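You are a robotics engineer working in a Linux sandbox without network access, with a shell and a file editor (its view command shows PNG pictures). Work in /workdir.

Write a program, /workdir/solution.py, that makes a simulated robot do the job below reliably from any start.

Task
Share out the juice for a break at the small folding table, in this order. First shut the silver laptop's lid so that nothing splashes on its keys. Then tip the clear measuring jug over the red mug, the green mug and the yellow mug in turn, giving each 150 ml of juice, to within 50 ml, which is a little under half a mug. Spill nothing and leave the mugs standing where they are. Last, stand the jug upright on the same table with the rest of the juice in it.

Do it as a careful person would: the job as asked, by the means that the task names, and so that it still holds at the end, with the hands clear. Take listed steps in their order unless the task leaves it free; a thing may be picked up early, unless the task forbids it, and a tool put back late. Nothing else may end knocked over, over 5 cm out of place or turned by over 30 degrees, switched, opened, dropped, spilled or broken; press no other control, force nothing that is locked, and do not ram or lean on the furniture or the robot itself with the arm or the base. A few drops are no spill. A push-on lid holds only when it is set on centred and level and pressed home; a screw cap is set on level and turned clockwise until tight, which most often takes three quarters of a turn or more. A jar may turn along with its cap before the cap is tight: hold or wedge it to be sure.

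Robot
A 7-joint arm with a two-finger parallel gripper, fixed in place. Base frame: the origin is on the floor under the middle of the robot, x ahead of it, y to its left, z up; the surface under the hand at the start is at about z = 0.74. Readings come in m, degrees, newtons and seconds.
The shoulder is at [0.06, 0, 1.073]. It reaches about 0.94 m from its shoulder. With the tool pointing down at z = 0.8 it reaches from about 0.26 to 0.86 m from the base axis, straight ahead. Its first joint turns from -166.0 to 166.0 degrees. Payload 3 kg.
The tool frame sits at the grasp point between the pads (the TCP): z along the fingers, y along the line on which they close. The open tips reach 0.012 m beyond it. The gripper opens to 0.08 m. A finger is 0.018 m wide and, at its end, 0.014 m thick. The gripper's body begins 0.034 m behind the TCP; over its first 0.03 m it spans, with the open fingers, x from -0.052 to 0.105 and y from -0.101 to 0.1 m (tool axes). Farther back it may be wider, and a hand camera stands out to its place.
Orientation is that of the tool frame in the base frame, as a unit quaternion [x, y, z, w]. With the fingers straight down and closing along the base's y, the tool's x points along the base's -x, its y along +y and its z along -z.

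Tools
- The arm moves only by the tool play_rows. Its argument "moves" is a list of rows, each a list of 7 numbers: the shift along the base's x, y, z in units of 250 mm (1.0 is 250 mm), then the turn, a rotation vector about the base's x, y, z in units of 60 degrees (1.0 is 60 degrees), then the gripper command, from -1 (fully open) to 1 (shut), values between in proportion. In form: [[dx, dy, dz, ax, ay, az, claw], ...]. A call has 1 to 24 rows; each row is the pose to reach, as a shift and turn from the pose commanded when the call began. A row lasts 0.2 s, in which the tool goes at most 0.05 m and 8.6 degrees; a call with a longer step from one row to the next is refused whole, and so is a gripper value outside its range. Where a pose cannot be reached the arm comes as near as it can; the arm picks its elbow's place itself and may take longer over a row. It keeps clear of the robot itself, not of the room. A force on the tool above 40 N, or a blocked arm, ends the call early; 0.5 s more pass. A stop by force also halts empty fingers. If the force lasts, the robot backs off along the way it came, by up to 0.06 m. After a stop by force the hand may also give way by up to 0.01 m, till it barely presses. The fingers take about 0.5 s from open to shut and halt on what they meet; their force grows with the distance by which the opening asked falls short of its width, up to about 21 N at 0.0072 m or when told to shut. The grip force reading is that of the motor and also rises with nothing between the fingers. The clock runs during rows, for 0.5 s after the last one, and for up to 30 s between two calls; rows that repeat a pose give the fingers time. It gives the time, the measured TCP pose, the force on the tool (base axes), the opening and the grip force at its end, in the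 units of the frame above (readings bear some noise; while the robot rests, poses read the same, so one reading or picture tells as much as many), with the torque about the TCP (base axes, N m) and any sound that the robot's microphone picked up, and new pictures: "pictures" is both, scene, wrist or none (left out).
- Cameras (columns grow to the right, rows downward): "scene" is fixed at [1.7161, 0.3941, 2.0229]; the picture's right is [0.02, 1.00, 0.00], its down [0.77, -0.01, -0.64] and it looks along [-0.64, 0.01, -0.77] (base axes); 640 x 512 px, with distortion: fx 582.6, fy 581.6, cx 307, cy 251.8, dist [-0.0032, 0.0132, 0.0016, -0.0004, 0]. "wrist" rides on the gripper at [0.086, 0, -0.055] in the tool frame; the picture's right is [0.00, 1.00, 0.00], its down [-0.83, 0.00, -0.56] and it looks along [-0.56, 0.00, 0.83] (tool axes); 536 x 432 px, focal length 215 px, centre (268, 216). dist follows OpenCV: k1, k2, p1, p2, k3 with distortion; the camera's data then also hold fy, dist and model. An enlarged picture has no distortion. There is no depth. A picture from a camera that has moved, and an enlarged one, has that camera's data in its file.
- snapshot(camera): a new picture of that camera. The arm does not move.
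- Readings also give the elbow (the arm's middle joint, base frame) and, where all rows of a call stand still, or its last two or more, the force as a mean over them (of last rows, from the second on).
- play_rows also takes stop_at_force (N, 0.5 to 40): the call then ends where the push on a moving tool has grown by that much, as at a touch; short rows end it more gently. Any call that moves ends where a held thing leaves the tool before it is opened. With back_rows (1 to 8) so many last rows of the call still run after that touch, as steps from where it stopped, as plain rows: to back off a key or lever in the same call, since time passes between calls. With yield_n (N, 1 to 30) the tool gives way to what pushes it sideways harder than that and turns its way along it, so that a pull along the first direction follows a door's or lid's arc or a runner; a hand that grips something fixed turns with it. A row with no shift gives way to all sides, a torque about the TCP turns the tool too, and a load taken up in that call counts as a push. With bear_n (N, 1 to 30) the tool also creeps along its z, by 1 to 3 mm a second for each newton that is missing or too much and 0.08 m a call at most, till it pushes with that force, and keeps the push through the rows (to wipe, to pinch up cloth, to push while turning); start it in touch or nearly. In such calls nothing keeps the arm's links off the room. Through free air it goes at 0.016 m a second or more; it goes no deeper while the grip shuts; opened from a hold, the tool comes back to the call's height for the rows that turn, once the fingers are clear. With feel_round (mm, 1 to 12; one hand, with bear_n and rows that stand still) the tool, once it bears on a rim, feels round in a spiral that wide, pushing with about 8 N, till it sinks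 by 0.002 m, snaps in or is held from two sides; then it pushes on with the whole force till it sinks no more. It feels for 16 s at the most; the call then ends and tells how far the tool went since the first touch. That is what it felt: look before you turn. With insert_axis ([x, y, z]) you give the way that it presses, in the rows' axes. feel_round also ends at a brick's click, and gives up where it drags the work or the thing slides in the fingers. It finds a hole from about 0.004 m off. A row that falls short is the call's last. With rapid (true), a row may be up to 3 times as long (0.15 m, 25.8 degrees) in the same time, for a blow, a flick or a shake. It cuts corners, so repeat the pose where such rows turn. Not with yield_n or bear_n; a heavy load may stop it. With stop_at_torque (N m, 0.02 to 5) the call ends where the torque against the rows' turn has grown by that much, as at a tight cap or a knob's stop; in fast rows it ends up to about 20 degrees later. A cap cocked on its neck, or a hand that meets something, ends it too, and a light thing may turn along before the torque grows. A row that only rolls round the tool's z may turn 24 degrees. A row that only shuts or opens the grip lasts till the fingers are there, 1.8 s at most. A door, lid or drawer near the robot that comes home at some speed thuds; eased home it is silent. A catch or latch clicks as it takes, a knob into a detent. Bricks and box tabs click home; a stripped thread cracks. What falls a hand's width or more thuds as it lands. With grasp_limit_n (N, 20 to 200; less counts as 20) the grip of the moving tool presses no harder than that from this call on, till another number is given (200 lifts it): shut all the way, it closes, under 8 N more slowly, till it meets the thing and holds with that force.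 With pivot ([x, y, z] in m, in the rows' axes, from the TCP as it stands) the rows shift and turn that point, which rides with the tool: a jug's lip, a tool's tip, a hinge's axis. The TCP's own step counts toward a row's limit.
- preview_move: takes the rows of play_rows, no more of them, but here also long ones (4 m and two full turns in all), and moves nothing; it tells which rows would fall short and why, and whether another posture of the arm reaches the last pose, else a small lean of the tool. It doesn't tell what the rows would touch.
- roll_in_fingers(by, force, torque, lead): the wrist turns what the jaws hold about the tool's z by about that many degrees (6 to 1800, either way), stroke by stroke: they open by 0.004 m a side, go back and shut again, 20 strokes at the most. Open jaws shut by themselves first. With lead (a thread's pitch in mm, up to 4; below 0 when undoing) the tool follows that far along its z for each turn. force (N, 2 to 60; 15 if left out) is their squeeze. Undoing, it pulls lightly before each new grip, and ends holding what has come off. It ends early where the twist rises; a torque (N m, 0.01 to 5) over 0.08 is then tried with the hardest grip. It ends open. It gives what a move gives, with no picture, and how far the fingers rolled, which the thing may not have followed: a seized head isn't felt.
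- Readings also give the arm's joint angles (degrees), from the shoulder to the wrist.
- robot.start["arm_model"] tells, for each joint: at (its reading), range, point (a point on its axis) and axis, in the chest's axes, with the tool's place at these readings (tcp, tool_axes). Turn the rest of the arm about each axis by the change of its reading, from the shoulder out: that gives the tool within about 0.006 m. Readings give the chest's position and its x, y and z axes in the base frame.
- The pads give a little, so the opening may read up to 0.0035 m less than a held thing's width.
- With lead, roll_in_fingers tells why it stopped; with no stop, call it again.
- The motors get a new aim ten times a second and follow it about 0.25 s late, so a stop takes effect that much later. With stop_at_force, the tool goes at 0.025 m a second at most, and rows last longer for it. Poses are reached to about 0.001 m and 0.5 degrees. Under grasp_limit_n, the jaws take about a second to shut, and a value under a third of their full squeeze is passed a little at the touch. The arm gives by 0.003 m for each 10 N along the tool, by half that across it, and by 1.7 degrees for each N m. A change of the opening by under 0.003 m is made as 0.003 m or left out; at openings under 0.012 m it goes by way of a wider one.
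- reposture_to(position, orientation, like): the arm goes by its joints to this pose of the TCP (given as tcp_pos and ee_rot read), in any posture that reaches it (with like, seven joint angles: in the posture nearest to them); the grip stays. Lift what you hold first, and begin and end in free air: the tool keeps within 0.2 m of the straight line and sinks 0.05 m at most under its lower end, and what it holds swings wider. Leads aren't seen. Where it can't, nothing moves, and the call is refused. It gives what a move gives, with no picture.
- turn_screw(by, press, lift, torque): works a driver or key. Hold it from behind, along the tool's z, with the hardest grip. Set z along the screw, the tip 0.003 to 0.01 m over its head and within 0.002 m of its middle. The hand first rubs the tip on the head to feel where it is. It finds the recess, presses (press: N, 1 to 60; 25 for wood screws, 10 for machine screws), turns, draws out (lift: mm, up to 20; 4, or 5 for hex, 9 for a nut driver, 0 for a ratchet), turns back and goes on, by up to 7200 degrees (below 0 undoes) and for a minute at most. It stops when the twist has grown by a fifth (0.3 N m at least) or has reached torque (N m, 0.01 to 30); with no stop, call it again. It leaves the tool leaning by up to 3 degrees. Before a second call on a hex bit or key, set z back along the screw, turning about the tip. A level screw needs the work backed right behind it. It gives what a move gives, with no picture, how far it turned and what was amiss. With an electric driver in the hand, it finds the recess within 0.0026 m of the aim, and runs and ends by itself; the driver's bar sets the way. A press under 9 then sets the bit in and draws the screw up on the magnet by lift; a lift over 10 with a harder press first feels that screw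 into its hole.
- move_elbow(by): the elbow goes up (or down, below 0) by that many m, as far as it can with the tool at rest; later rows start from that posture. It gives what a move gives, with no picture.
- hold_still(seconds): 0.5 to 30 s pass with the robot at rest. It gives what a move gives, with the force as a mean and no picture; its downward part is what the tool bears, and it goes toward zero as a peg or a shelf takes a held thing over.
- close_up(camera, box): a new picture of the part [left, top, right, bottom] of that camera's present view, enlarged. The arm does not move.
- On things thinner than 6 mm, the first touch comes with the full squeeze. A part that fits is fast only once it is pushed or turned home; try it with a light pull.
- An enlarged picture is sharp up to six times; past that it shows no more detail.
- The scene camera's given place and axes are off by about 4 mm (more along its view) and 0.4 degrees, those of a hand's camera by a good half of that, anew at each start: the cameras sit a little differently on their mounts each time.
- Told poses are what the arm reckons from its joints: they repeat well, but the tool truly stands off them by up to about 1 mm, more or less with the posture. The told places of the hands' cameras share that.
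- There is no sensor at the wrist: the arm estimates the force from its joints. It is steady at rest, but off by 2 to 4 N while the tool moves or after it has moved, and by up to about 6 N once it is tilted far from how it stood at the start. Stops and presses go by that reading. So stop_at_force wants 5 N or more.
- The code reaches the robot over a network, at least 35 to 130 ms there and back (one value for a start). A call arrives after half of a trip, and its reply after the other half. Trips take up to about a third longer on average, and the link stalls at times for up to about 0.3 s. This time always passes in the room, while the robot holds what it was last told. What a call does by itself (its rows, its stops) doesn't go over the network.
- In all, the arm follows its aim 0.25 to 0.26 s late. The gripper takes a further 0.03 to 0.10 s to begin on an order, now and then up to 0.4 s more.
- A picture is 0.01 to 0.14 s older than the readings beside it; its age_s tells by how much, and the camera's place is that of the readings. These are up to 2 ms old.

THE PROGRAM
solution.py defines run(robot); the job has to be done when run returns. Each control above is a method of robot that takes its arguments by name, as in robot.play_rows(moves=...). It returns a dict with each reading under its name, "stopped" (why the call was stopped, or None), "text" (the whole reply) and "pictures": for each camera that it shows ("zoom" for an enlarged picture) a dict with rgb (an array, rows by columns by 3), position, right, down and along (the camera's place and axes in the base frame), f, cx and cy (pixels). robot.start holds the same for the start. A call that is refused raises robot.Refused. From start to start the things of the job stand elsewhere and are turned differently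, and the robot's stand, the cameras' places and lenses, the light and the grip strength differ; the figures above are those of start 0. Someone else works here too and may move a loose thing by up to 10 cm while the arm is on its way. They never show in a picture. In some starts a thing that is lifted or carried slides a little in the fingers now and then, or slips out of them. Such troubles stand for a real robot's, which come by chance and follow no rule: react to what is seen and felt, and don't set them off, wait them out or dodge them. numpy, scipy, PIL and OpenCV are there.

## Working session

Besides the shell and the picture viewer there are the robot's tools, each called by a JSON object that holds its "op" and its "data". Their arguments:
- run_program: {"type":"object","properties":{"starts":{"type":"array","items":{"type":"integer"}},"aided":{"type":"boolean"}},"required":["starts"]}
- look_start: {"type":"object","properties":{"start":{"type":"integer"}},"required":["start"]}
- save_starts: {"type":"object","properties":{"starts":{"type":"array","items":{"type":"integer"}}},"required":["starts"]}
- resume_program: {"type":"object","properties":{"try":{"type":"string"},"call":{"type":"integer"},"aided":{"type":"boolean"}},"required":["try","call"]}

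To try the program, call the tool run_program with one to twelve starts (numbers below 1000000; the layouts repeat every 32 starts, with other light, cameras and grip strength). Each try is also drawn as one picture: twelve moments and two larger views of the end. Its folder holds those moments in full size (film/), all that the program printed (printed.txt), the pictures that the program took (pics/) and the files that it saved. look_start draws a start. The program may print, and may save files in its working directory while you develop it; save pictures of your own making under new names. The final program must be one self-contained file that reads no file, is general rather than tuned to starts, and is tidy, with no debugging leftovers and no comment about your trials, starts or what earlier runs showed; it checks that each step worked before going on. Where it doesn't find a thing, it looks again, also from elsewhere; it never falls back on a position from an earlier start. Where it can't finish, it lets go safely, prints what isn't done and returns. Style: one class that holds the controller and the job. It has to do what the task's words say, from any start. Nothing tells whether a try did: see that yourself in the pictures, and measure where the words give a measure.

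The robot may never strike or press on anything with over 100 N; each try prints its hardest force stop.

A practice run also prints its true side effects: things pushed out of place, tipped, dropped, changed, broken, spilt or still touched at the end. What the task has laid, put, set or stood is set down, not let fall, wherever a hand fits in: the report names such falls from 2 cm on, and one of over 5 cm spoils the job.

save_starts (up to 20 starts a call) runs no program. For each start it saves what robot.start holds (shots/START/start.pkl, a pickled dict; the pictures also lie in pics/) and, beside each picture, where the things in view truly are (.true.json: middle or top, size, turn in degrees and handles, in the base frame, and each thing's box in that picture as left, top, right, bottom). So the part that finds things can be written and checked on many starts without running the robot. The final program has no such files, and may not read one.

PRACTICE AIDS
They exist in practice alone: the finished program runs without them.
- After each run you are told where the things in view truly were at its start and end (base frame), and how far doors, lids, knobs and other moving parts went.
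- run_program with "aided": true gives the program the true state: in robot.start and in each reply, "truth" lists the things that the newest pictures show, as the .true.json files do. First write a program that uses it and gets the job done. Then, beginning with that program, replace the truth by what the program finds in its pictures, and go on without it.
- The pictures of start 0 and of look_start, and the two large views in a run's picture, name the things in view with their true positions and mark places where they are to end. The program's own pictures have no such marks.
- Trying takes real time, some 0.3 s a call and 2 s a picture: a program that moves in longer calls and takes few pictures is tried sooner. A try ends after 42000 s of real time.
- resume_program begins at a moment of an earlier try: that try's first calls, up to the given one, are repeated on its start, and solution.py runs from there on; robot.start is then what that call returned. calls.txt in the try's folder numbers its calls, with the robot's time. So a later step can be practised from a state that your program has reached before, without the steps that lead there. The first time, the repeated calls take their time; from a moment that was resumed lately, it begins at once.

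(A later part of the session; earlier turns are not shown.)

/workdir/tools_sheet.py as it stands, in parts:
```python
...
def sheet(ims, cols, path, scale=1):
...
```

```bash
cd /workdir; cat src/d_plan.py; cat lib.py build.py t_plan.py t3.py tools_sheet.py; cat solution.py; ls runs
```

```text
    # ------------------------------------------------------------------ planning a pour

    def capacity(self, tilt, roll=0.0):
        """What the jug can hold at this tilt, its spout rolled aside by an angle."""
        up = (turn(Y, -np.radians(tilt)) @ turn(UP, roll))[2, :3]
        azimuth = np.pi + np.linspace(-0.7, 0.7, 57)
        rim = jug_bore(JUG_HEIGHT, azimuth)[:, None] * heading(azimuth) + JUG_HEIGHT * UP
        return 0.008 * np.clip(((rim @ up).min() - self.jug_cells @ up) / 0.002 + 0.5, 0, 1).sum()

    def brim_tilt(self, volume, roll=0.0):
        """The tilt at which this much juice stands level with the lip."""
        tilts = np.arange(86.0, 0, -2)
        return np.interp(volume, [self.capacity(tilt, roll) for tilt in tilts], tilts)

    def tipped(self, hold, lip, way, tilt, roll):
        """Tool poses that put the jug's lip there, tipped towards the bearing way."""
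        jug = turn(UP, way + np.pi) @ turn(Y, -np.radians(tilt)) @ turn(UP, roll)
        return shift(lip) @ jug @ shift(-LIP) @ np.linalg.inv(hold)

    def lift_needed(self, hold, poses, mug):
        """How far poses must rise for the jug and the hand to clear everything below them."""
        points = place(poses @ hold, self.jug_skin)
        floor = np.maximum(self.floor(points, 0.012, snug=mug), self.table + LAPTOP_HEIGHT)
        balls = place(poses, HAND[:, :3])
        return np.maximum((floor + 0.007 - points[..., 2]).max(-1),
                          (self.floor(balls, 0.04) + HAND[:, 3] + 0.01 - balls[..., 2]).max(-1))

    def carry_height(self):
        """The height of the jug's foot when it is carried."""
        return self.table + MUG_HEIGHT + 0.025

    def approach(self, hold, mug, way, roll, ready, peak):
        """Paths from the upright jug to the ready tilt over a mug, and on to the peak tilt.

        Returns the paths and the heights of the lip over the rim while it pours.
        """
        way, roll = way[:, None], roll[:, None]
        rim = self.places[mug] + MUG_HEIGHT * UP
        pouring = self.tipped(hold, rim, way, np.linspace(ready, peak, 4), roll)
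        gap = np.maximum(self.lift_needed(hold, pouring, mug).max(-1), 0.018)
        pouring[..., 2, 3] += gap[:, None]

        # The upright jug hangs from about where the wrist will be, and swings back under it.
        t = np.linspace(0, 1, 13)[:-1]
        tipping = self.tipped(hold, rim, way, ready * ease(t / 0.8), roll)
        wrist = place(tipping[:, [0, -1]], HAND[-1:, :3])[:, :, 0] * [1, 1, 0]
        outward = wrist[:, 1] - self.shoulder
        distance = np.linalg.norm(outward, axis=-1, keepdims=True)
        hover = self.shoulder + unit(outward) * np.clip(distance, 0.42, 0.72) - wrist[:, 0]
        tipping[..., :3, 3] += hover[:, None] * (1 - ease(t / 0.7))[:, None]
        top = self.carry_height() + JUG_HEIGHT - rim[2]
        lift = gap[:, None] + (top - gap[:, None]) * (1 - ease((t - 0.2) / 0.8))
        lift = np.maximum(lift, self.lift_needed(hold, tipping, None) + 0.004)
        tipping[..., 2, 3] += np.maximum.accumulate(lift[:, ::-1], axis=1)[:, ::-1]
        return np.concatenate([tipping, pouring], 1), gap

    def pour_options(self, hold, mug, before, after):
        """Ways of pouring into a mug: their bearings, rolls, paths, lip heights and costs."""
        way, roll = np.meshgrid(np.radians(np.arange(0, 360, 15)), np.radians([0, -7, 7, -14, 14]))
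        way, roll = way.ravel(), roll.ravel()
        paths, gap = self.approach(hold, mug, way, roll, self.brim_tilt(before) - READY_MARGIN,
                                   self.brim_tilt(after) + 3)
        cost = 1.5 * (roll / np.radians(7)) ** 2 + 100 * (gap - 0.018)
        return way, roll, paths, gap, np.where(gap < 0.075, cost, np.inf)

    def grasp_options(self):
        """Tool poses round the jug's rim and handle, each with the cost of the pours left to do."""
        jug = shift(self.places["jug"]) @ turn(UP, self.handles["jug"])
        kept, self.hold = self.hold, None
        grasps, costs = [], []
        for side, lean in itertools.product((1, -1), np.radians([0, -12, 12])):
            palm = PALM_DEPTH * np.cos(lean) - PALM_HALF_WIDTH * abs(np.sin(lean))
            grasp = (shift([GRIP_RADIUS, 0, JUG_HEIGHT + 0.003 - palm])
                     @ hand_down(side * np.pi / 2) @ turn(Y, lean))
            self.hold = self.sagged(np.linalg.inv(grasp))
            cost, juice = 2.5 * (lean != 0), self.juice
            for mug in (mug for mug in MUGS if mug not in self.done):
                paths, _, own = self.pour_options(self.hold, mug, juice, juice - SERVING)[2:]
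                own += self.strain(paths, self.posture_for(paths[:, 0])) + self.trespass(paths)
                cost += min(own.min(), 100)
                juice -= SERVING
            grasps.append(jug @ grasp)
            costs.append(cost)
        self.hold = kept
        return np.array(grasps), np.array(costs)

    @staticmethod
    def sagged(hold):
        """The hold as it is to be expected once the jug hangs from the fingers."""
        pivot = np.linalg.inv(hold)[:3, 3]
        return hold @ shift(pivot) @ turn(Y, -GRIP_SAG) @ shift(-pivot)

import numpy as np, cv2, pickle
from scipy.spatial.transform import Rotation as Rot
def rv(v): return Rot.from_rotvec(v).as_matrix()
def unit(v): v=np.asarray(v,float); return v/np.linalg.norm(v)
def frame(z,x):
    z=unit(z); x=np.asarray(x,float); x=unit(x-z*(x@z)); return np.c_[x,np.cross(z,x),z]
def hdir(a): return np.array([np.cos(a),np.sin(a),0.])
UP=np.array([0,0,1.])
class Arm:
    def __init__(s,start):
        m=start['arm_model']; A=np.array(start['chest axes']).T; c=np.array(start['chest position'])
        s.q0=np.radians(m['at']); s.lim=np.radians(m['range'])
        s.pt=np.array(m['point'])@A.T+c; ax=np.array(m['axis'])@A.T; s.ax=ax/np.linalg.norm(ax,axis=1)[:,None]
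        s.tcp=A@m['tcp']+c; s.R=Rot.from_matrix(A@np.array(m['tool_axes']).T).as_matrix()
    def fk(s,q):
        Rs=Rot.from_rotvec(s.ax*(q-s.q0)[:,None]).as_matrix()
        R=np.eye(3); t=np.zeros(3); P=[];A=[]
        for i in range(7):
            P.append(R@s.pt[i]+t); A.append(R@s.ax[i])
            t=t+R@(s.pt[i]-Rs[i]@s.pt[i]); R=R@Rs[i]
        return R@s.tcp+t,R@s.R,np.array(P),np.array(A)
    def ik(s,p,R,q,n=60):
        q=q.copy()
        for _ in range(n):
            t,T,P,A=s.fk(q); e=np.r_[p-t,0.3*Rot.from_matrix(R@T.T).as_rotvec()]
            if np.linalg.norm(e)<3e-4: return q,True
            J=np.r_[np.cross(A,t-P).T,0.3*A.T]
            d=J.T@np.linalg.solve(J@J.T+1e-3*np.eye(6),e); d*=min(1,0.4/np.abs(d).max())
            q=np.clip(q+d,s.lim[:,0]+.03,s.lim[:,1]-.03)
        return q,False
class Dev:
    def __init__(s,robot):
        s.r=robot; s.o=robot.start; s.arm=Arm(robot.start) if 'arm_model' in robot.start else None
        s.sync(); s.claw=-1
    def sync(s): s.p,s.R=s.pose()
    def pose(s): return np.array(s.o['tcp_pos']),Rot.from_quat(s.o['ee_rot']).as_matrix()
    def q(s): return np.radians(s.o['joint angles'])
    def follow(s,poses,**kw):
        for i in range(0,len(poses),24):
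            ch=poses[i:i+24]
            rows=[[*((p-s.p)/.25),*(Rot.from_matrix(R@s.R.T).as_rotvec(degrees=True)/60),s.claw] for p,R in ch]
            s.o=s.r.play_rows(moves=[[float(x) for x in r] for r in rows],**kw)
            if s.o['stopped']: print('STOP',s.o['stopped']); s.sync(); assert kw.get('stop_at_force'); return False
            s.p,s.R=ch[-1]
        return True
    def move(s,p=None,R=None,v=.04,w=7,**kw):
        p=s.p if p is None else np.array(p,float); R=s.R if R is None else R
        d=Rot.from_matrix(R@s.R.T).as_rotvec(); n=int(max(1,np.ceil(np.linalg.norm(p-s.p)/v),np.ceil(np.degrees(np.linalg.norm(d))/w)))
        return s.follow([(s.p+(p-s.p)*k/n,rv(d*k/n)@s.R) for k in range(1,n+1)],**kw)
    def grip(s,c,**kw):
        s.claw=c; s.follow([(s.p,s.R)]*4,**kw)
    def repost(s,p,R,like=None):
        kw={} if like is None else dict(like=[float(x) for x in np.degrees(like)])
        s.o=s.r.reposture_to(position=[float(x) for x in p],orientation=[float(x) for x in Rot.from_matrix(R).as_quat()],**kw); s.p,s.R=np.array(p,float),R
        if s.o['stopped']: print('STOP',s.o['stopped']); s.sync()
    def zoom(s,cam,pic,P,r):
        c=np.array(P)-pic['position']; z=c@pic['along']
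        u=pic['cx']+pic['f']*(c@pic['right'])/z; v=pic['cy']+pic['f']*(c@pic['down'])/z; r=r*pic['f']/z
        H,W=pic['rgb'].shape[:2]
        s.v=s.r.close_up(camera=cam,box=[int(max(0,u-r)),int(max(0,v-r)),int(min(W,u+r)),int(min(H,v+r))])
        return s.v['pictures']['zoom']
    def snap(s,cam):
        s.v=s.r.snapshot(camera=cam); return s.v['pictures'][cam]
    def show(s,tag=''):
        o=s.o; print(tag,'t',o['clock'],'p',o['tcp_pos'],'F',o['wrist_force'],'T',o['wrist_torque'],'w',o['grip_width'],'g',o['grasp_force'],'q',o['joint angles'])
def thing(o,name,k=0): return [t for t in o['truth'] if t['name']==name][k]
CAMP=np.array([.086,0,-.055]); CAMR=np.array([[0,1,0],[-.8261,0,-.5636],[-.5636,0,.8261]]).T
def cam_pose(pos,look,down):
    a=unit(np.array(look)-pos); d=np.array(down,float); d=unit(d-a*(d@a)); C=np.c_[np.cross(d,a),d,a]
    R=Rot.from_matrix(C@CAMR.T).as_matrix(); return pos-R@CAMP,R
def load_pic(base):
    import json
    d=json.load(open(base+'.json')); d={k:(np.array(v) if isinstance(v,list) else v) for k,v in d.items()}
    d['rgb']=cv2.imread(base+'.png')[:,:,::-1].copy(); return d
def proj(pic,P):
    c=np.asarray(P)-pic['position']; z=c@pic['along']
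    return np.stack([pic['cx']+pic['f']*(c@pic['right'])/z,pic['cy']+pic.get('fy',pic['f'])*(c@pic['down'])/z],-1)
def ray(pic,uv):
    uv=np.asarray(uv,float)
    return pic['along']+((uv[...,0]-pic['cx'])/pic['f'])[...,None]*pic['right']+((uv[...,1]-pic['cy'])/pic.get('fy',pic['f']))[...,None]*pic['down']
import sys
def source(parts=('a_head','b_arm','c_see','d_plan','e_job')): return ''.join(open(f'/workdir/src/{n}.py').read() for n in parts)
if __name__=='__main__':
    s=source()
    for extra in sys.argv[1:]: s+='\n\n'+open(extra).read()
    open('/workdir/solution.py','w').write(s)
import pickle, json, time, sys
import build; src=build.source()
exec(src)
class R: pass
def setup(s):
    r=R(); r.start=pickle.load(open(f'shots/{s}/start.pkl','rb')); J=JuiceRound(r)
    T=json.load(open(f'shots/{s}/pics/000_scene.true.json'))['things']; names=iter(MUGS)
    for t in T:
        if t['name'] in('mug','measuring jug'):
            n='jug' if t['name']!='mug' else next(names); a=np.radians(t['yaw'])
            J.places[n]=np.r_[t['centre'][:2],.74]-(.0165 if n=='jug' else .019)*heading(a); J.handles[n]=a
        if t['name']=='laptop lid':
            for sg in(1,-1): J.on_table.append(np.array(t['pivot'])+sg*.155*np.array(t['axis']))
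    J.juice=650; return J
if __name__=='__main__':
  for s in map(int,sys.argv[1:]) if sys.argv[1:] else range(32):
    J=setup(s); t0=time.time(); G,c=J.grasp_options()
    paths=np.stack([shift(.1*UP)@G,G,shift(.125*UP)@G],1); e=J.effort(paths); k=(c+e).argmin()
    jug=shift(J.places['jug'])@turn(UP,J.handles['jug']); J.hold=J.sagged(np.linalg.inv(G[k])@jug); o=''; v=650
    for m in MUGS:
        way,roll,P,gap,own=J.pour_options(J.hold,m,v,v-150); v-=150; own=own+J.strain(P,J.posture_for(P[:,0]))+J.trespass(P); i=own.argmin()
        o+=f' | {np.hypot(*(J.places[m]-J.shoulder)[:2]):.2f} w{np.degrees(wrap(way[i]-bearing(J.places[m]-J.shoulder))):.0f} r{np.degrees(roll[i]):.0f} g{gap[i]*1e3:.0f} c{own[i]:.1f} n{np.isfinite(own).sum()}'
    print(s,k,np.round(c+e).tolist(),o,f'{time.time()-t0:.0f}s')
from t_plan import *
for s in range(32):
    J=setup(s); T=dict(J.places); pics=[J.developed(p,c) for c,p in J.robot.start['pictures'].items()]; o=''; t0=time.time()
    for n in T:
        f=J.spot(n,pics,J.shoulder,1.0); e=np.linalg.norm(f-T[n],axis=-1) if len(f) else np.array([9])
        o+=f' {n}: {len(f)} rank {e.argmin()} {e.min()*1e3:.0f}'
    print(s,o,f'{time.time()-t0:.1f}')
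import sys, numpy as np, cv2, pickle, json
def sheet(ims, cols, path, scale=1):
    h=max(i.shape[0] for i in ims); w=max(i.shape[1] for i in ims)
    rows=(len(ims)+cols-1)//cols
    S=np.zeros((rows*h,cols*w,3),np.uint8)
    for k,i in enumerate(ims):
        S[k//cols*h:k//cols*h+i.shape[0],k%cols*w:k%cols*w+i.shape[1]]=i
    if scale!=1: S=cv2.resize(S,None,fx=scale,fy=scale,interpolation=cv2.INTER_AREA if scale<1 else cv2.INTER_CUBIC)
    cv2.imwrite(path,S)
import sys; sys.path.insert(0,'/workdir')
from lib import *
def run(robot):
    d=Dev(robot); L=thing(robot.start,'laptop lid')
    m=thing(robot.start,'mug',1); M=np.array(m['centre'])-.019*hdir(np.radians(m['yaw'])); M[2]=.835
    for off in ([0,0,.2],[-.08,0,.2],[0,-.1,.2]):
        p,R=cam_pose(M+off,M+[.03,0,0],[1,0,0]); d.move(p,R); pic=d.snap('wrist'); d.zoom('wrist',pic,M-[0,0,.02],.075)
    piv=np.array(L['pivot']); hd=np.array(L['handles'][0]); ax=unit(L['axis']); f=hd-piv; f[2]=0; f=unit(f)
    p,R=cam_pose(np.array([.6,.4,1.2]),piv+.1*f,[1,0,0]); d.move(p,R); pic=d.snap('wrist'); d.zoom('wrist',pic,piv+.1*f+[0,0,.05],.2)
    d.claw=1
    def tip(a,rho=.18): 
        a=np.radians(a); return piv+ax*.09+rho*(f*np.cos(a)+UP*np.sin(a))+.017*UP
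    R=frame(-UP+.25*unit(piv*[1,1,0]),[-1,0,0])
    d.move(tip(45)+[0,0,.05],R); d.move(tip(45)); d.show()
    for a in (38,34,28,20,12,6,3,1.5,0,-1,-2):
        d.move(tip(a),v=.008); d.snap('wrist'); print(a,d.o['tcp_pos'],d.o['wrist_force'],thing(d.v,'laptop lid')['now'],[l for l in d.o['text'].split('\n') if 'sound' in l or 'heard' in l])
    print(d.o['text'])
    d.move(tip(0)+[0,0,.1]); p,R=cam_pose(np.array([.6,.4,1.2]),piv+.1*f,[1,0,0]); d.move(p,R); pic=d.snap('wrist'); d.zoom('wrist',pic,piv+.1*f,.2); print(thing(d.v,'laptop lid'))
    o=robot.preview_move(moves=[[0,0,0,0,0,1,1],[2,0,0,0,0,2,1],[0,0,0,0,0,3,1],[0,0,0,0,0,5,1]]); print(o)
003_start0
003_start1
003_start5
004_start1
005_start0
006_start0
007_start0
008_start0
009_start0
```

View /workdir/start0/pics/000_scene.png

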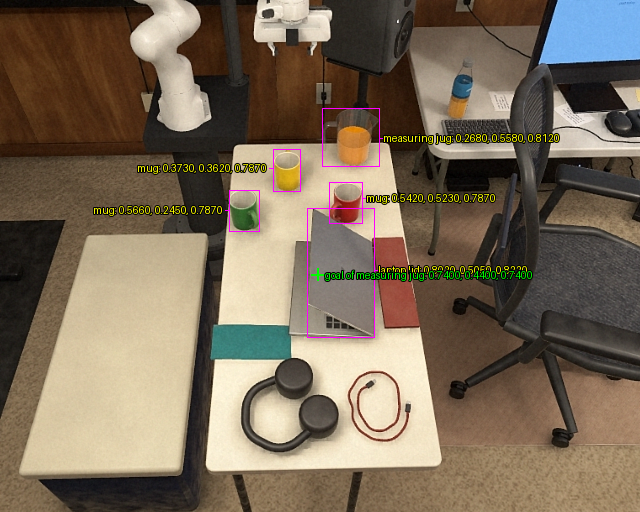

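View /workdir/start0/pics/000_wrist.png

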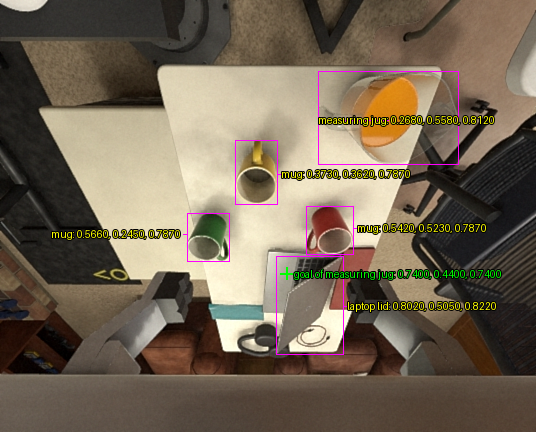

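```bash
cd /workdir; ls runs/008_start0 runs/008_start0/pics runs/009_start0/pics runs/004_start1/pics; cat runs/009_start0/printed.txt | tail -40; python -c "
import json
print(json.dumps(json.load(open('shots/0/pics/000_scene.true.json')),indent=None)[:3000])"
```

```text
runs/004_start1/pics:
000_scene.json
000_scene.png
000_wrist.json
000_wrist.png
002_wrist.json
002_wrist.png
003_zoom.json
003_zoom.png
007_wrist.json
007_wrist.png
008_zoom.json
008_zoom.png
010_wrist.json
010_wrist.png
011_zoom.json
011_zoom.png
012_scene.json
012_scene.png

runs/008_start0:
calls.txt
film
film.png
pics
printed.txt
solution.py

runs/008_start0/pics:
000_scene.json
000_scene.png
000_wrist.json
000_wrist.png
009_scene.json
009_scene.png
011_zoom.json
011_zoom.png
018_zoom.json
018_zoom.png
025_zoom.json
025_zoom.png
033_zoom.json
033_zoom.png
040_zoom.json
040_zoom.png
047_zoom.json
047_zoom.png
054_zoom.json
054_zoom.png
062_zoom.json
062_zoom.png
069_zoom.json
069_zoom.png
075_wrist.json
075_wrist.png
080_wrist.json
080_wrist.png
081_zoom.json
081_zoom.png

runs/009_start0/pics:
000_scene.json
000_scene.png
000_wrist.json
000_wrist.png
002_wrist.json
002_wrist.png
003_zoom.json
003_zoom.png
005_wrist.json
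005_wrist.png
006_zoom.json
006_zoom.png
009_wrist.json
009_wrist.png
010_zoom.json
010_zoom.png
012_wrist.json
012_wrist.png
013_zoom.json
013_zoom.png
018_wrist.json
018_wrist.png
020_wrist.json
020_wrist.png
022_wrist.json
022_wrist.png
024_wrist.json
024_wrist.png
027_wrist.json
027_wrist.png
029_wrist.json
029_wrist.png
031_wrist.json
031_wrist.png
033_wrist.json
033_wrist.png
035_wrist.json
035_wrist.png
037_wrist.json
037_wrist.png
040_wrist.json
040_wrist.png
043_wrist.json
043_wrist.png
044_zoom.json
044_zoom.png
 t 11.1 p [0.7084, 0.4671, 0.8972] F [-0.7, 0.8, 0.2] T [-0.07, 0.03, 0.01] w 0.0 g 15.9 q [49.4, 52.1, -19.7, 71.7, 20.9, 45.4, 26.6]
38 [0.7074, 0.4548, 0.8841] [0.6, 5.5, 2.3] 36.3 []
34 [0.707, 0.4474, 0.874] [-1.4, 5.6, 2.7] 32.5 []
28 [0.7064, 0.4379, 0.858] [-1.4, 4.2, 3.2] 26.9 []
20 [0.706, 0.4272, 0.8348] [-2.1, 4.2, 5.2] 19.2 []
12 [0.7053, 0.42, 0.8111] [-2.0, 2.2, 5.2] 11.7 []
6 [0.7051, 0.4166, 0.7925] [-3.0, 2.6, 3.9] 5.9 []
3 [0.7054, 0.4155, 0.7827] [-2.1, 0.8, 4.0] 3.0 []
1.5 [0.7057, 0.4151, 0.7778] [-2.4, 1.2, 5.4] 1.5 []
0 [0.7055, 0.4152, 0.7735] [-3.1, -1.8, 2.9] 0.3 ['heard: thud']
-1 [0.7057, 0.4149, 0.7723] [-5.2, -2.3, 6.9] -0.0 []
-2 [0.706, 0.415, 0.7723] [-7.1, -3.2, 11.3] -0.0 []
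clock: 23.0
tcp_pos: [0.706, 0.415, 0.7723]
ee_rot: [0.007, 0.992, 0.072, 0.099]
wrist_force: [-7.1, -3.2, 11.3]
wrist_torque: [-0.1, -0.05, 0.15]
grip_width: 0.0
grasp_force: 16.8
joint angles: [44.8, 58.6, -15.0, 79.0, 23.8, 31.2, 20.0]
elbow: [0.2962, 0.2039, 1.17]
joints allow a turn about the tool's z of: [110.0, -270.0]
chest position: [-0.0003, -0.0004, 1.0729]
chest axes: [[1.0, 0.0, 0.0005], [0.0, 1.0, 0.0003], [-0.0005, -0.0003, 1.0]]
{'name': 'laptop lid', 'centre': [0.8, 0.479, 0.757], 'handles': [[0.793, 0.375, 0.757]], 'moves': 'turns', 'axis': [-1.0, 0.07, 0.0], 'pivot': [0.807, 0.587, 0.753], 'now': -0.0, 'shut_open': [0.0, 125.0]}
{'stopped': None, 'text': 'would fall short: row 1, 2, 3, 4 (row 1: the arm is stretched; short by 0.001 m and 54.0 degrees; another posture of the arm reaches the last pose)', 'would fall short': 'row 1, 2, 3, 4 (row 1: the arm is stretched; short by 0.001 m and 54.0 degrees; another posture of the arm reaches the last pose)', 'truth': [{'name': 'laptop lid', 'centre': [0.8, 0.479, 0.757], 'handles': [[0.793, 0.375, 0.757]], 'moves': 'turns', 'axis': [-1.0, 0.07, 0.0], 'pivot': [0.807, 0.587, 0.753], 'now': -0.0, 'shut_open': [0.0, 125.0]}, {'name': 'measuring jug', 'centre': [0.268, 0.558, 0.812], 'size': [0.173, 0.12, 0.145], 'yaw': -89.0, 'tilt': 0, 'foot_top_z': [0.74, 0.885], 'handles': [[0.27, 0.478, 0.82]]}, {'name': 'mug', 'centre': [0.542, 0.523, 0.787], 'size': [0.116, 0.078, 0.095], 'yaw': -43.0, 'tilt': 0, 'foot_top_z': [0.74, 0.835], 'handles': [[0.581, 0.486, 0.795]]}, {'name': 'mug', 'centre': [0.566, 0.245, 0.787], 'size': [0.116, 0.078, 0.095], 'yaw': 33.0, 'tilt': 0, 'foot_top_z': [0.74, 0.835], 'handles': [[0.611, 0.274, 0.795]]}, {'name': 'mug', 'centre': [0.373, 0.362, 0.787], 'size': [0.116, 0.078, 0.095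], 'yaw': 178.0, 'tilt': 0, 'foot_top_z': [0.74, 0.835], 'handles': [[0.32, 0.364, 0.795]]}, {'name': 'small folding table', 'top': [0.74, 0.44, 0.74], 'size': [1.02, 0.48], 'yaw': -180.0}, {'name': 'laptop', 'centre': [0.8, 0.479, 0.747], 'size': [0.31, 0.215, 0.012], 'yaw': -4.0, 'tilt': 0, 'foot_top_z': [0.74, 0.753]}], 'pictures': {}}
{"time_s": 0.0, "things": [{"name": "laptop lid", "centre": [0.802, 0.505, 0.822], "handles": [[0.796, 0.422, 0.886]], "moves": "turns", "axis": [-1.0, 0.07, 0.0], "pivot": [0.808, 0.588, 0.753], "now": 37.5, "shut_open": [0.0, 125.0], "box": [307, 208, 374, 337]}, {"name": "measuring jug", "centre": [0.268, 0.558, 0.812], "size": [0.173, 0.12, 0.145], "yaw": -89.0, "tilt": 0, "foot_top_z": [0.74, 0.885], "handles": [[0.27, 0.478, 0.82]], "box": [322, 108, 379, 166]}, {"name": "mug", "centre": [0.542, 0.523, 0.787], "size": [0.116, 0.078, 0.095], "yaw": -43.0, "tilt": 0, "foot_top_z": [0.74, 0.835], "handles": [[0.581, 0.486, 0.795]], "box": [329, 182, 362, 223]}, {"name": "mug", "centre": [0.566, 0.245, 0.787], "size": [0.116, 0.078, 0.095], "yaw": 33.0, "tilt": 0, "foot_top_z": [0.74, 0.835], "handles": [[0.611, 0.274, 0.795]], "box": [229, 190, 259, 231]}, {"name": "mug", "centre": [0.373, 0.362, 0.787], "size": [0.116, 0.078, 0.095], "yaw": 178.0, "tilt": 0, "foot_top_z": [0.74, 0.835], "handles": [[0.32, 0.364, 0.795]], "box": [273, 149, 300, 191]}, {"name": "small folding table", "top": [0.74, 0.44, 0.74], "size": [1.02, 0.48], "yaw": -180.0}]}
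```

```bash
cd /workdir; python -c "
from tools_sheet import *
ims=[cv2.imread(f'runs/008_start0/pics/{n}.png') for n in ('075_wrist','080_wrist','081_zoom')]+[cv2.imread('runs/009_start0/pics/044_zoom.png')]
print([i.shape for i in ims])
sheet(ims,2,'v/a.png')"; ls runs/005_start0/pics runs/006_start0/pics runs/007_start0/pics
```

```text
[(432, 536, 3), (432, 536, 3), (432, 536, 3), (432, 536, 3)]
runs/005_start0/pics:
000_scene.json
000_scene.png
000_wrist.json
000_wrist.png
001_scene.json
001_scene.png
009_scene.json
009_scene.png
010_zoom.json
010_zoom.png
013_wrist.json
013_wrist.png
018_scene.json
018_scene.png
026_scene.json
026_scene.png
027_zoom.json
027_zoom.png
030_wrist.json
030_wrist.png
034_scene.json
034_scene.png
042_scene.json
042_scene.png
043_zoom.json
043_zoom.png
046_wrist.json
046_wrist.png

runs/006_start0/pics:
000_scene.json
000_scene.png
000_wrist.json
000_wrist.png
001_scene.json
001_scene.png
009_scene.json
009_scene.png
010_zoom.json
010_zoom.png
013_wrist.json
013_wrist.png

runs/007_start0/pics:
000_scene.json
000_scene.png
000_wrist.json
000_wrist.png
009_scene.json
009_scene.png
011_zoom.json
011_zoom.png
018_zoom.json
018_zoom.png
025_zoom.json
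025_zoom.png
033_zoom.json
033_zoom.png
040_zoom.json
040_zoom.png
047_zoom.json
047_zoom.png
054_zoom.json
054_zoom.png
062_zoom.json
062_zoom.png
069_zoom.json
069_zoom.png
075_wrist.json
075_wrist.png
```

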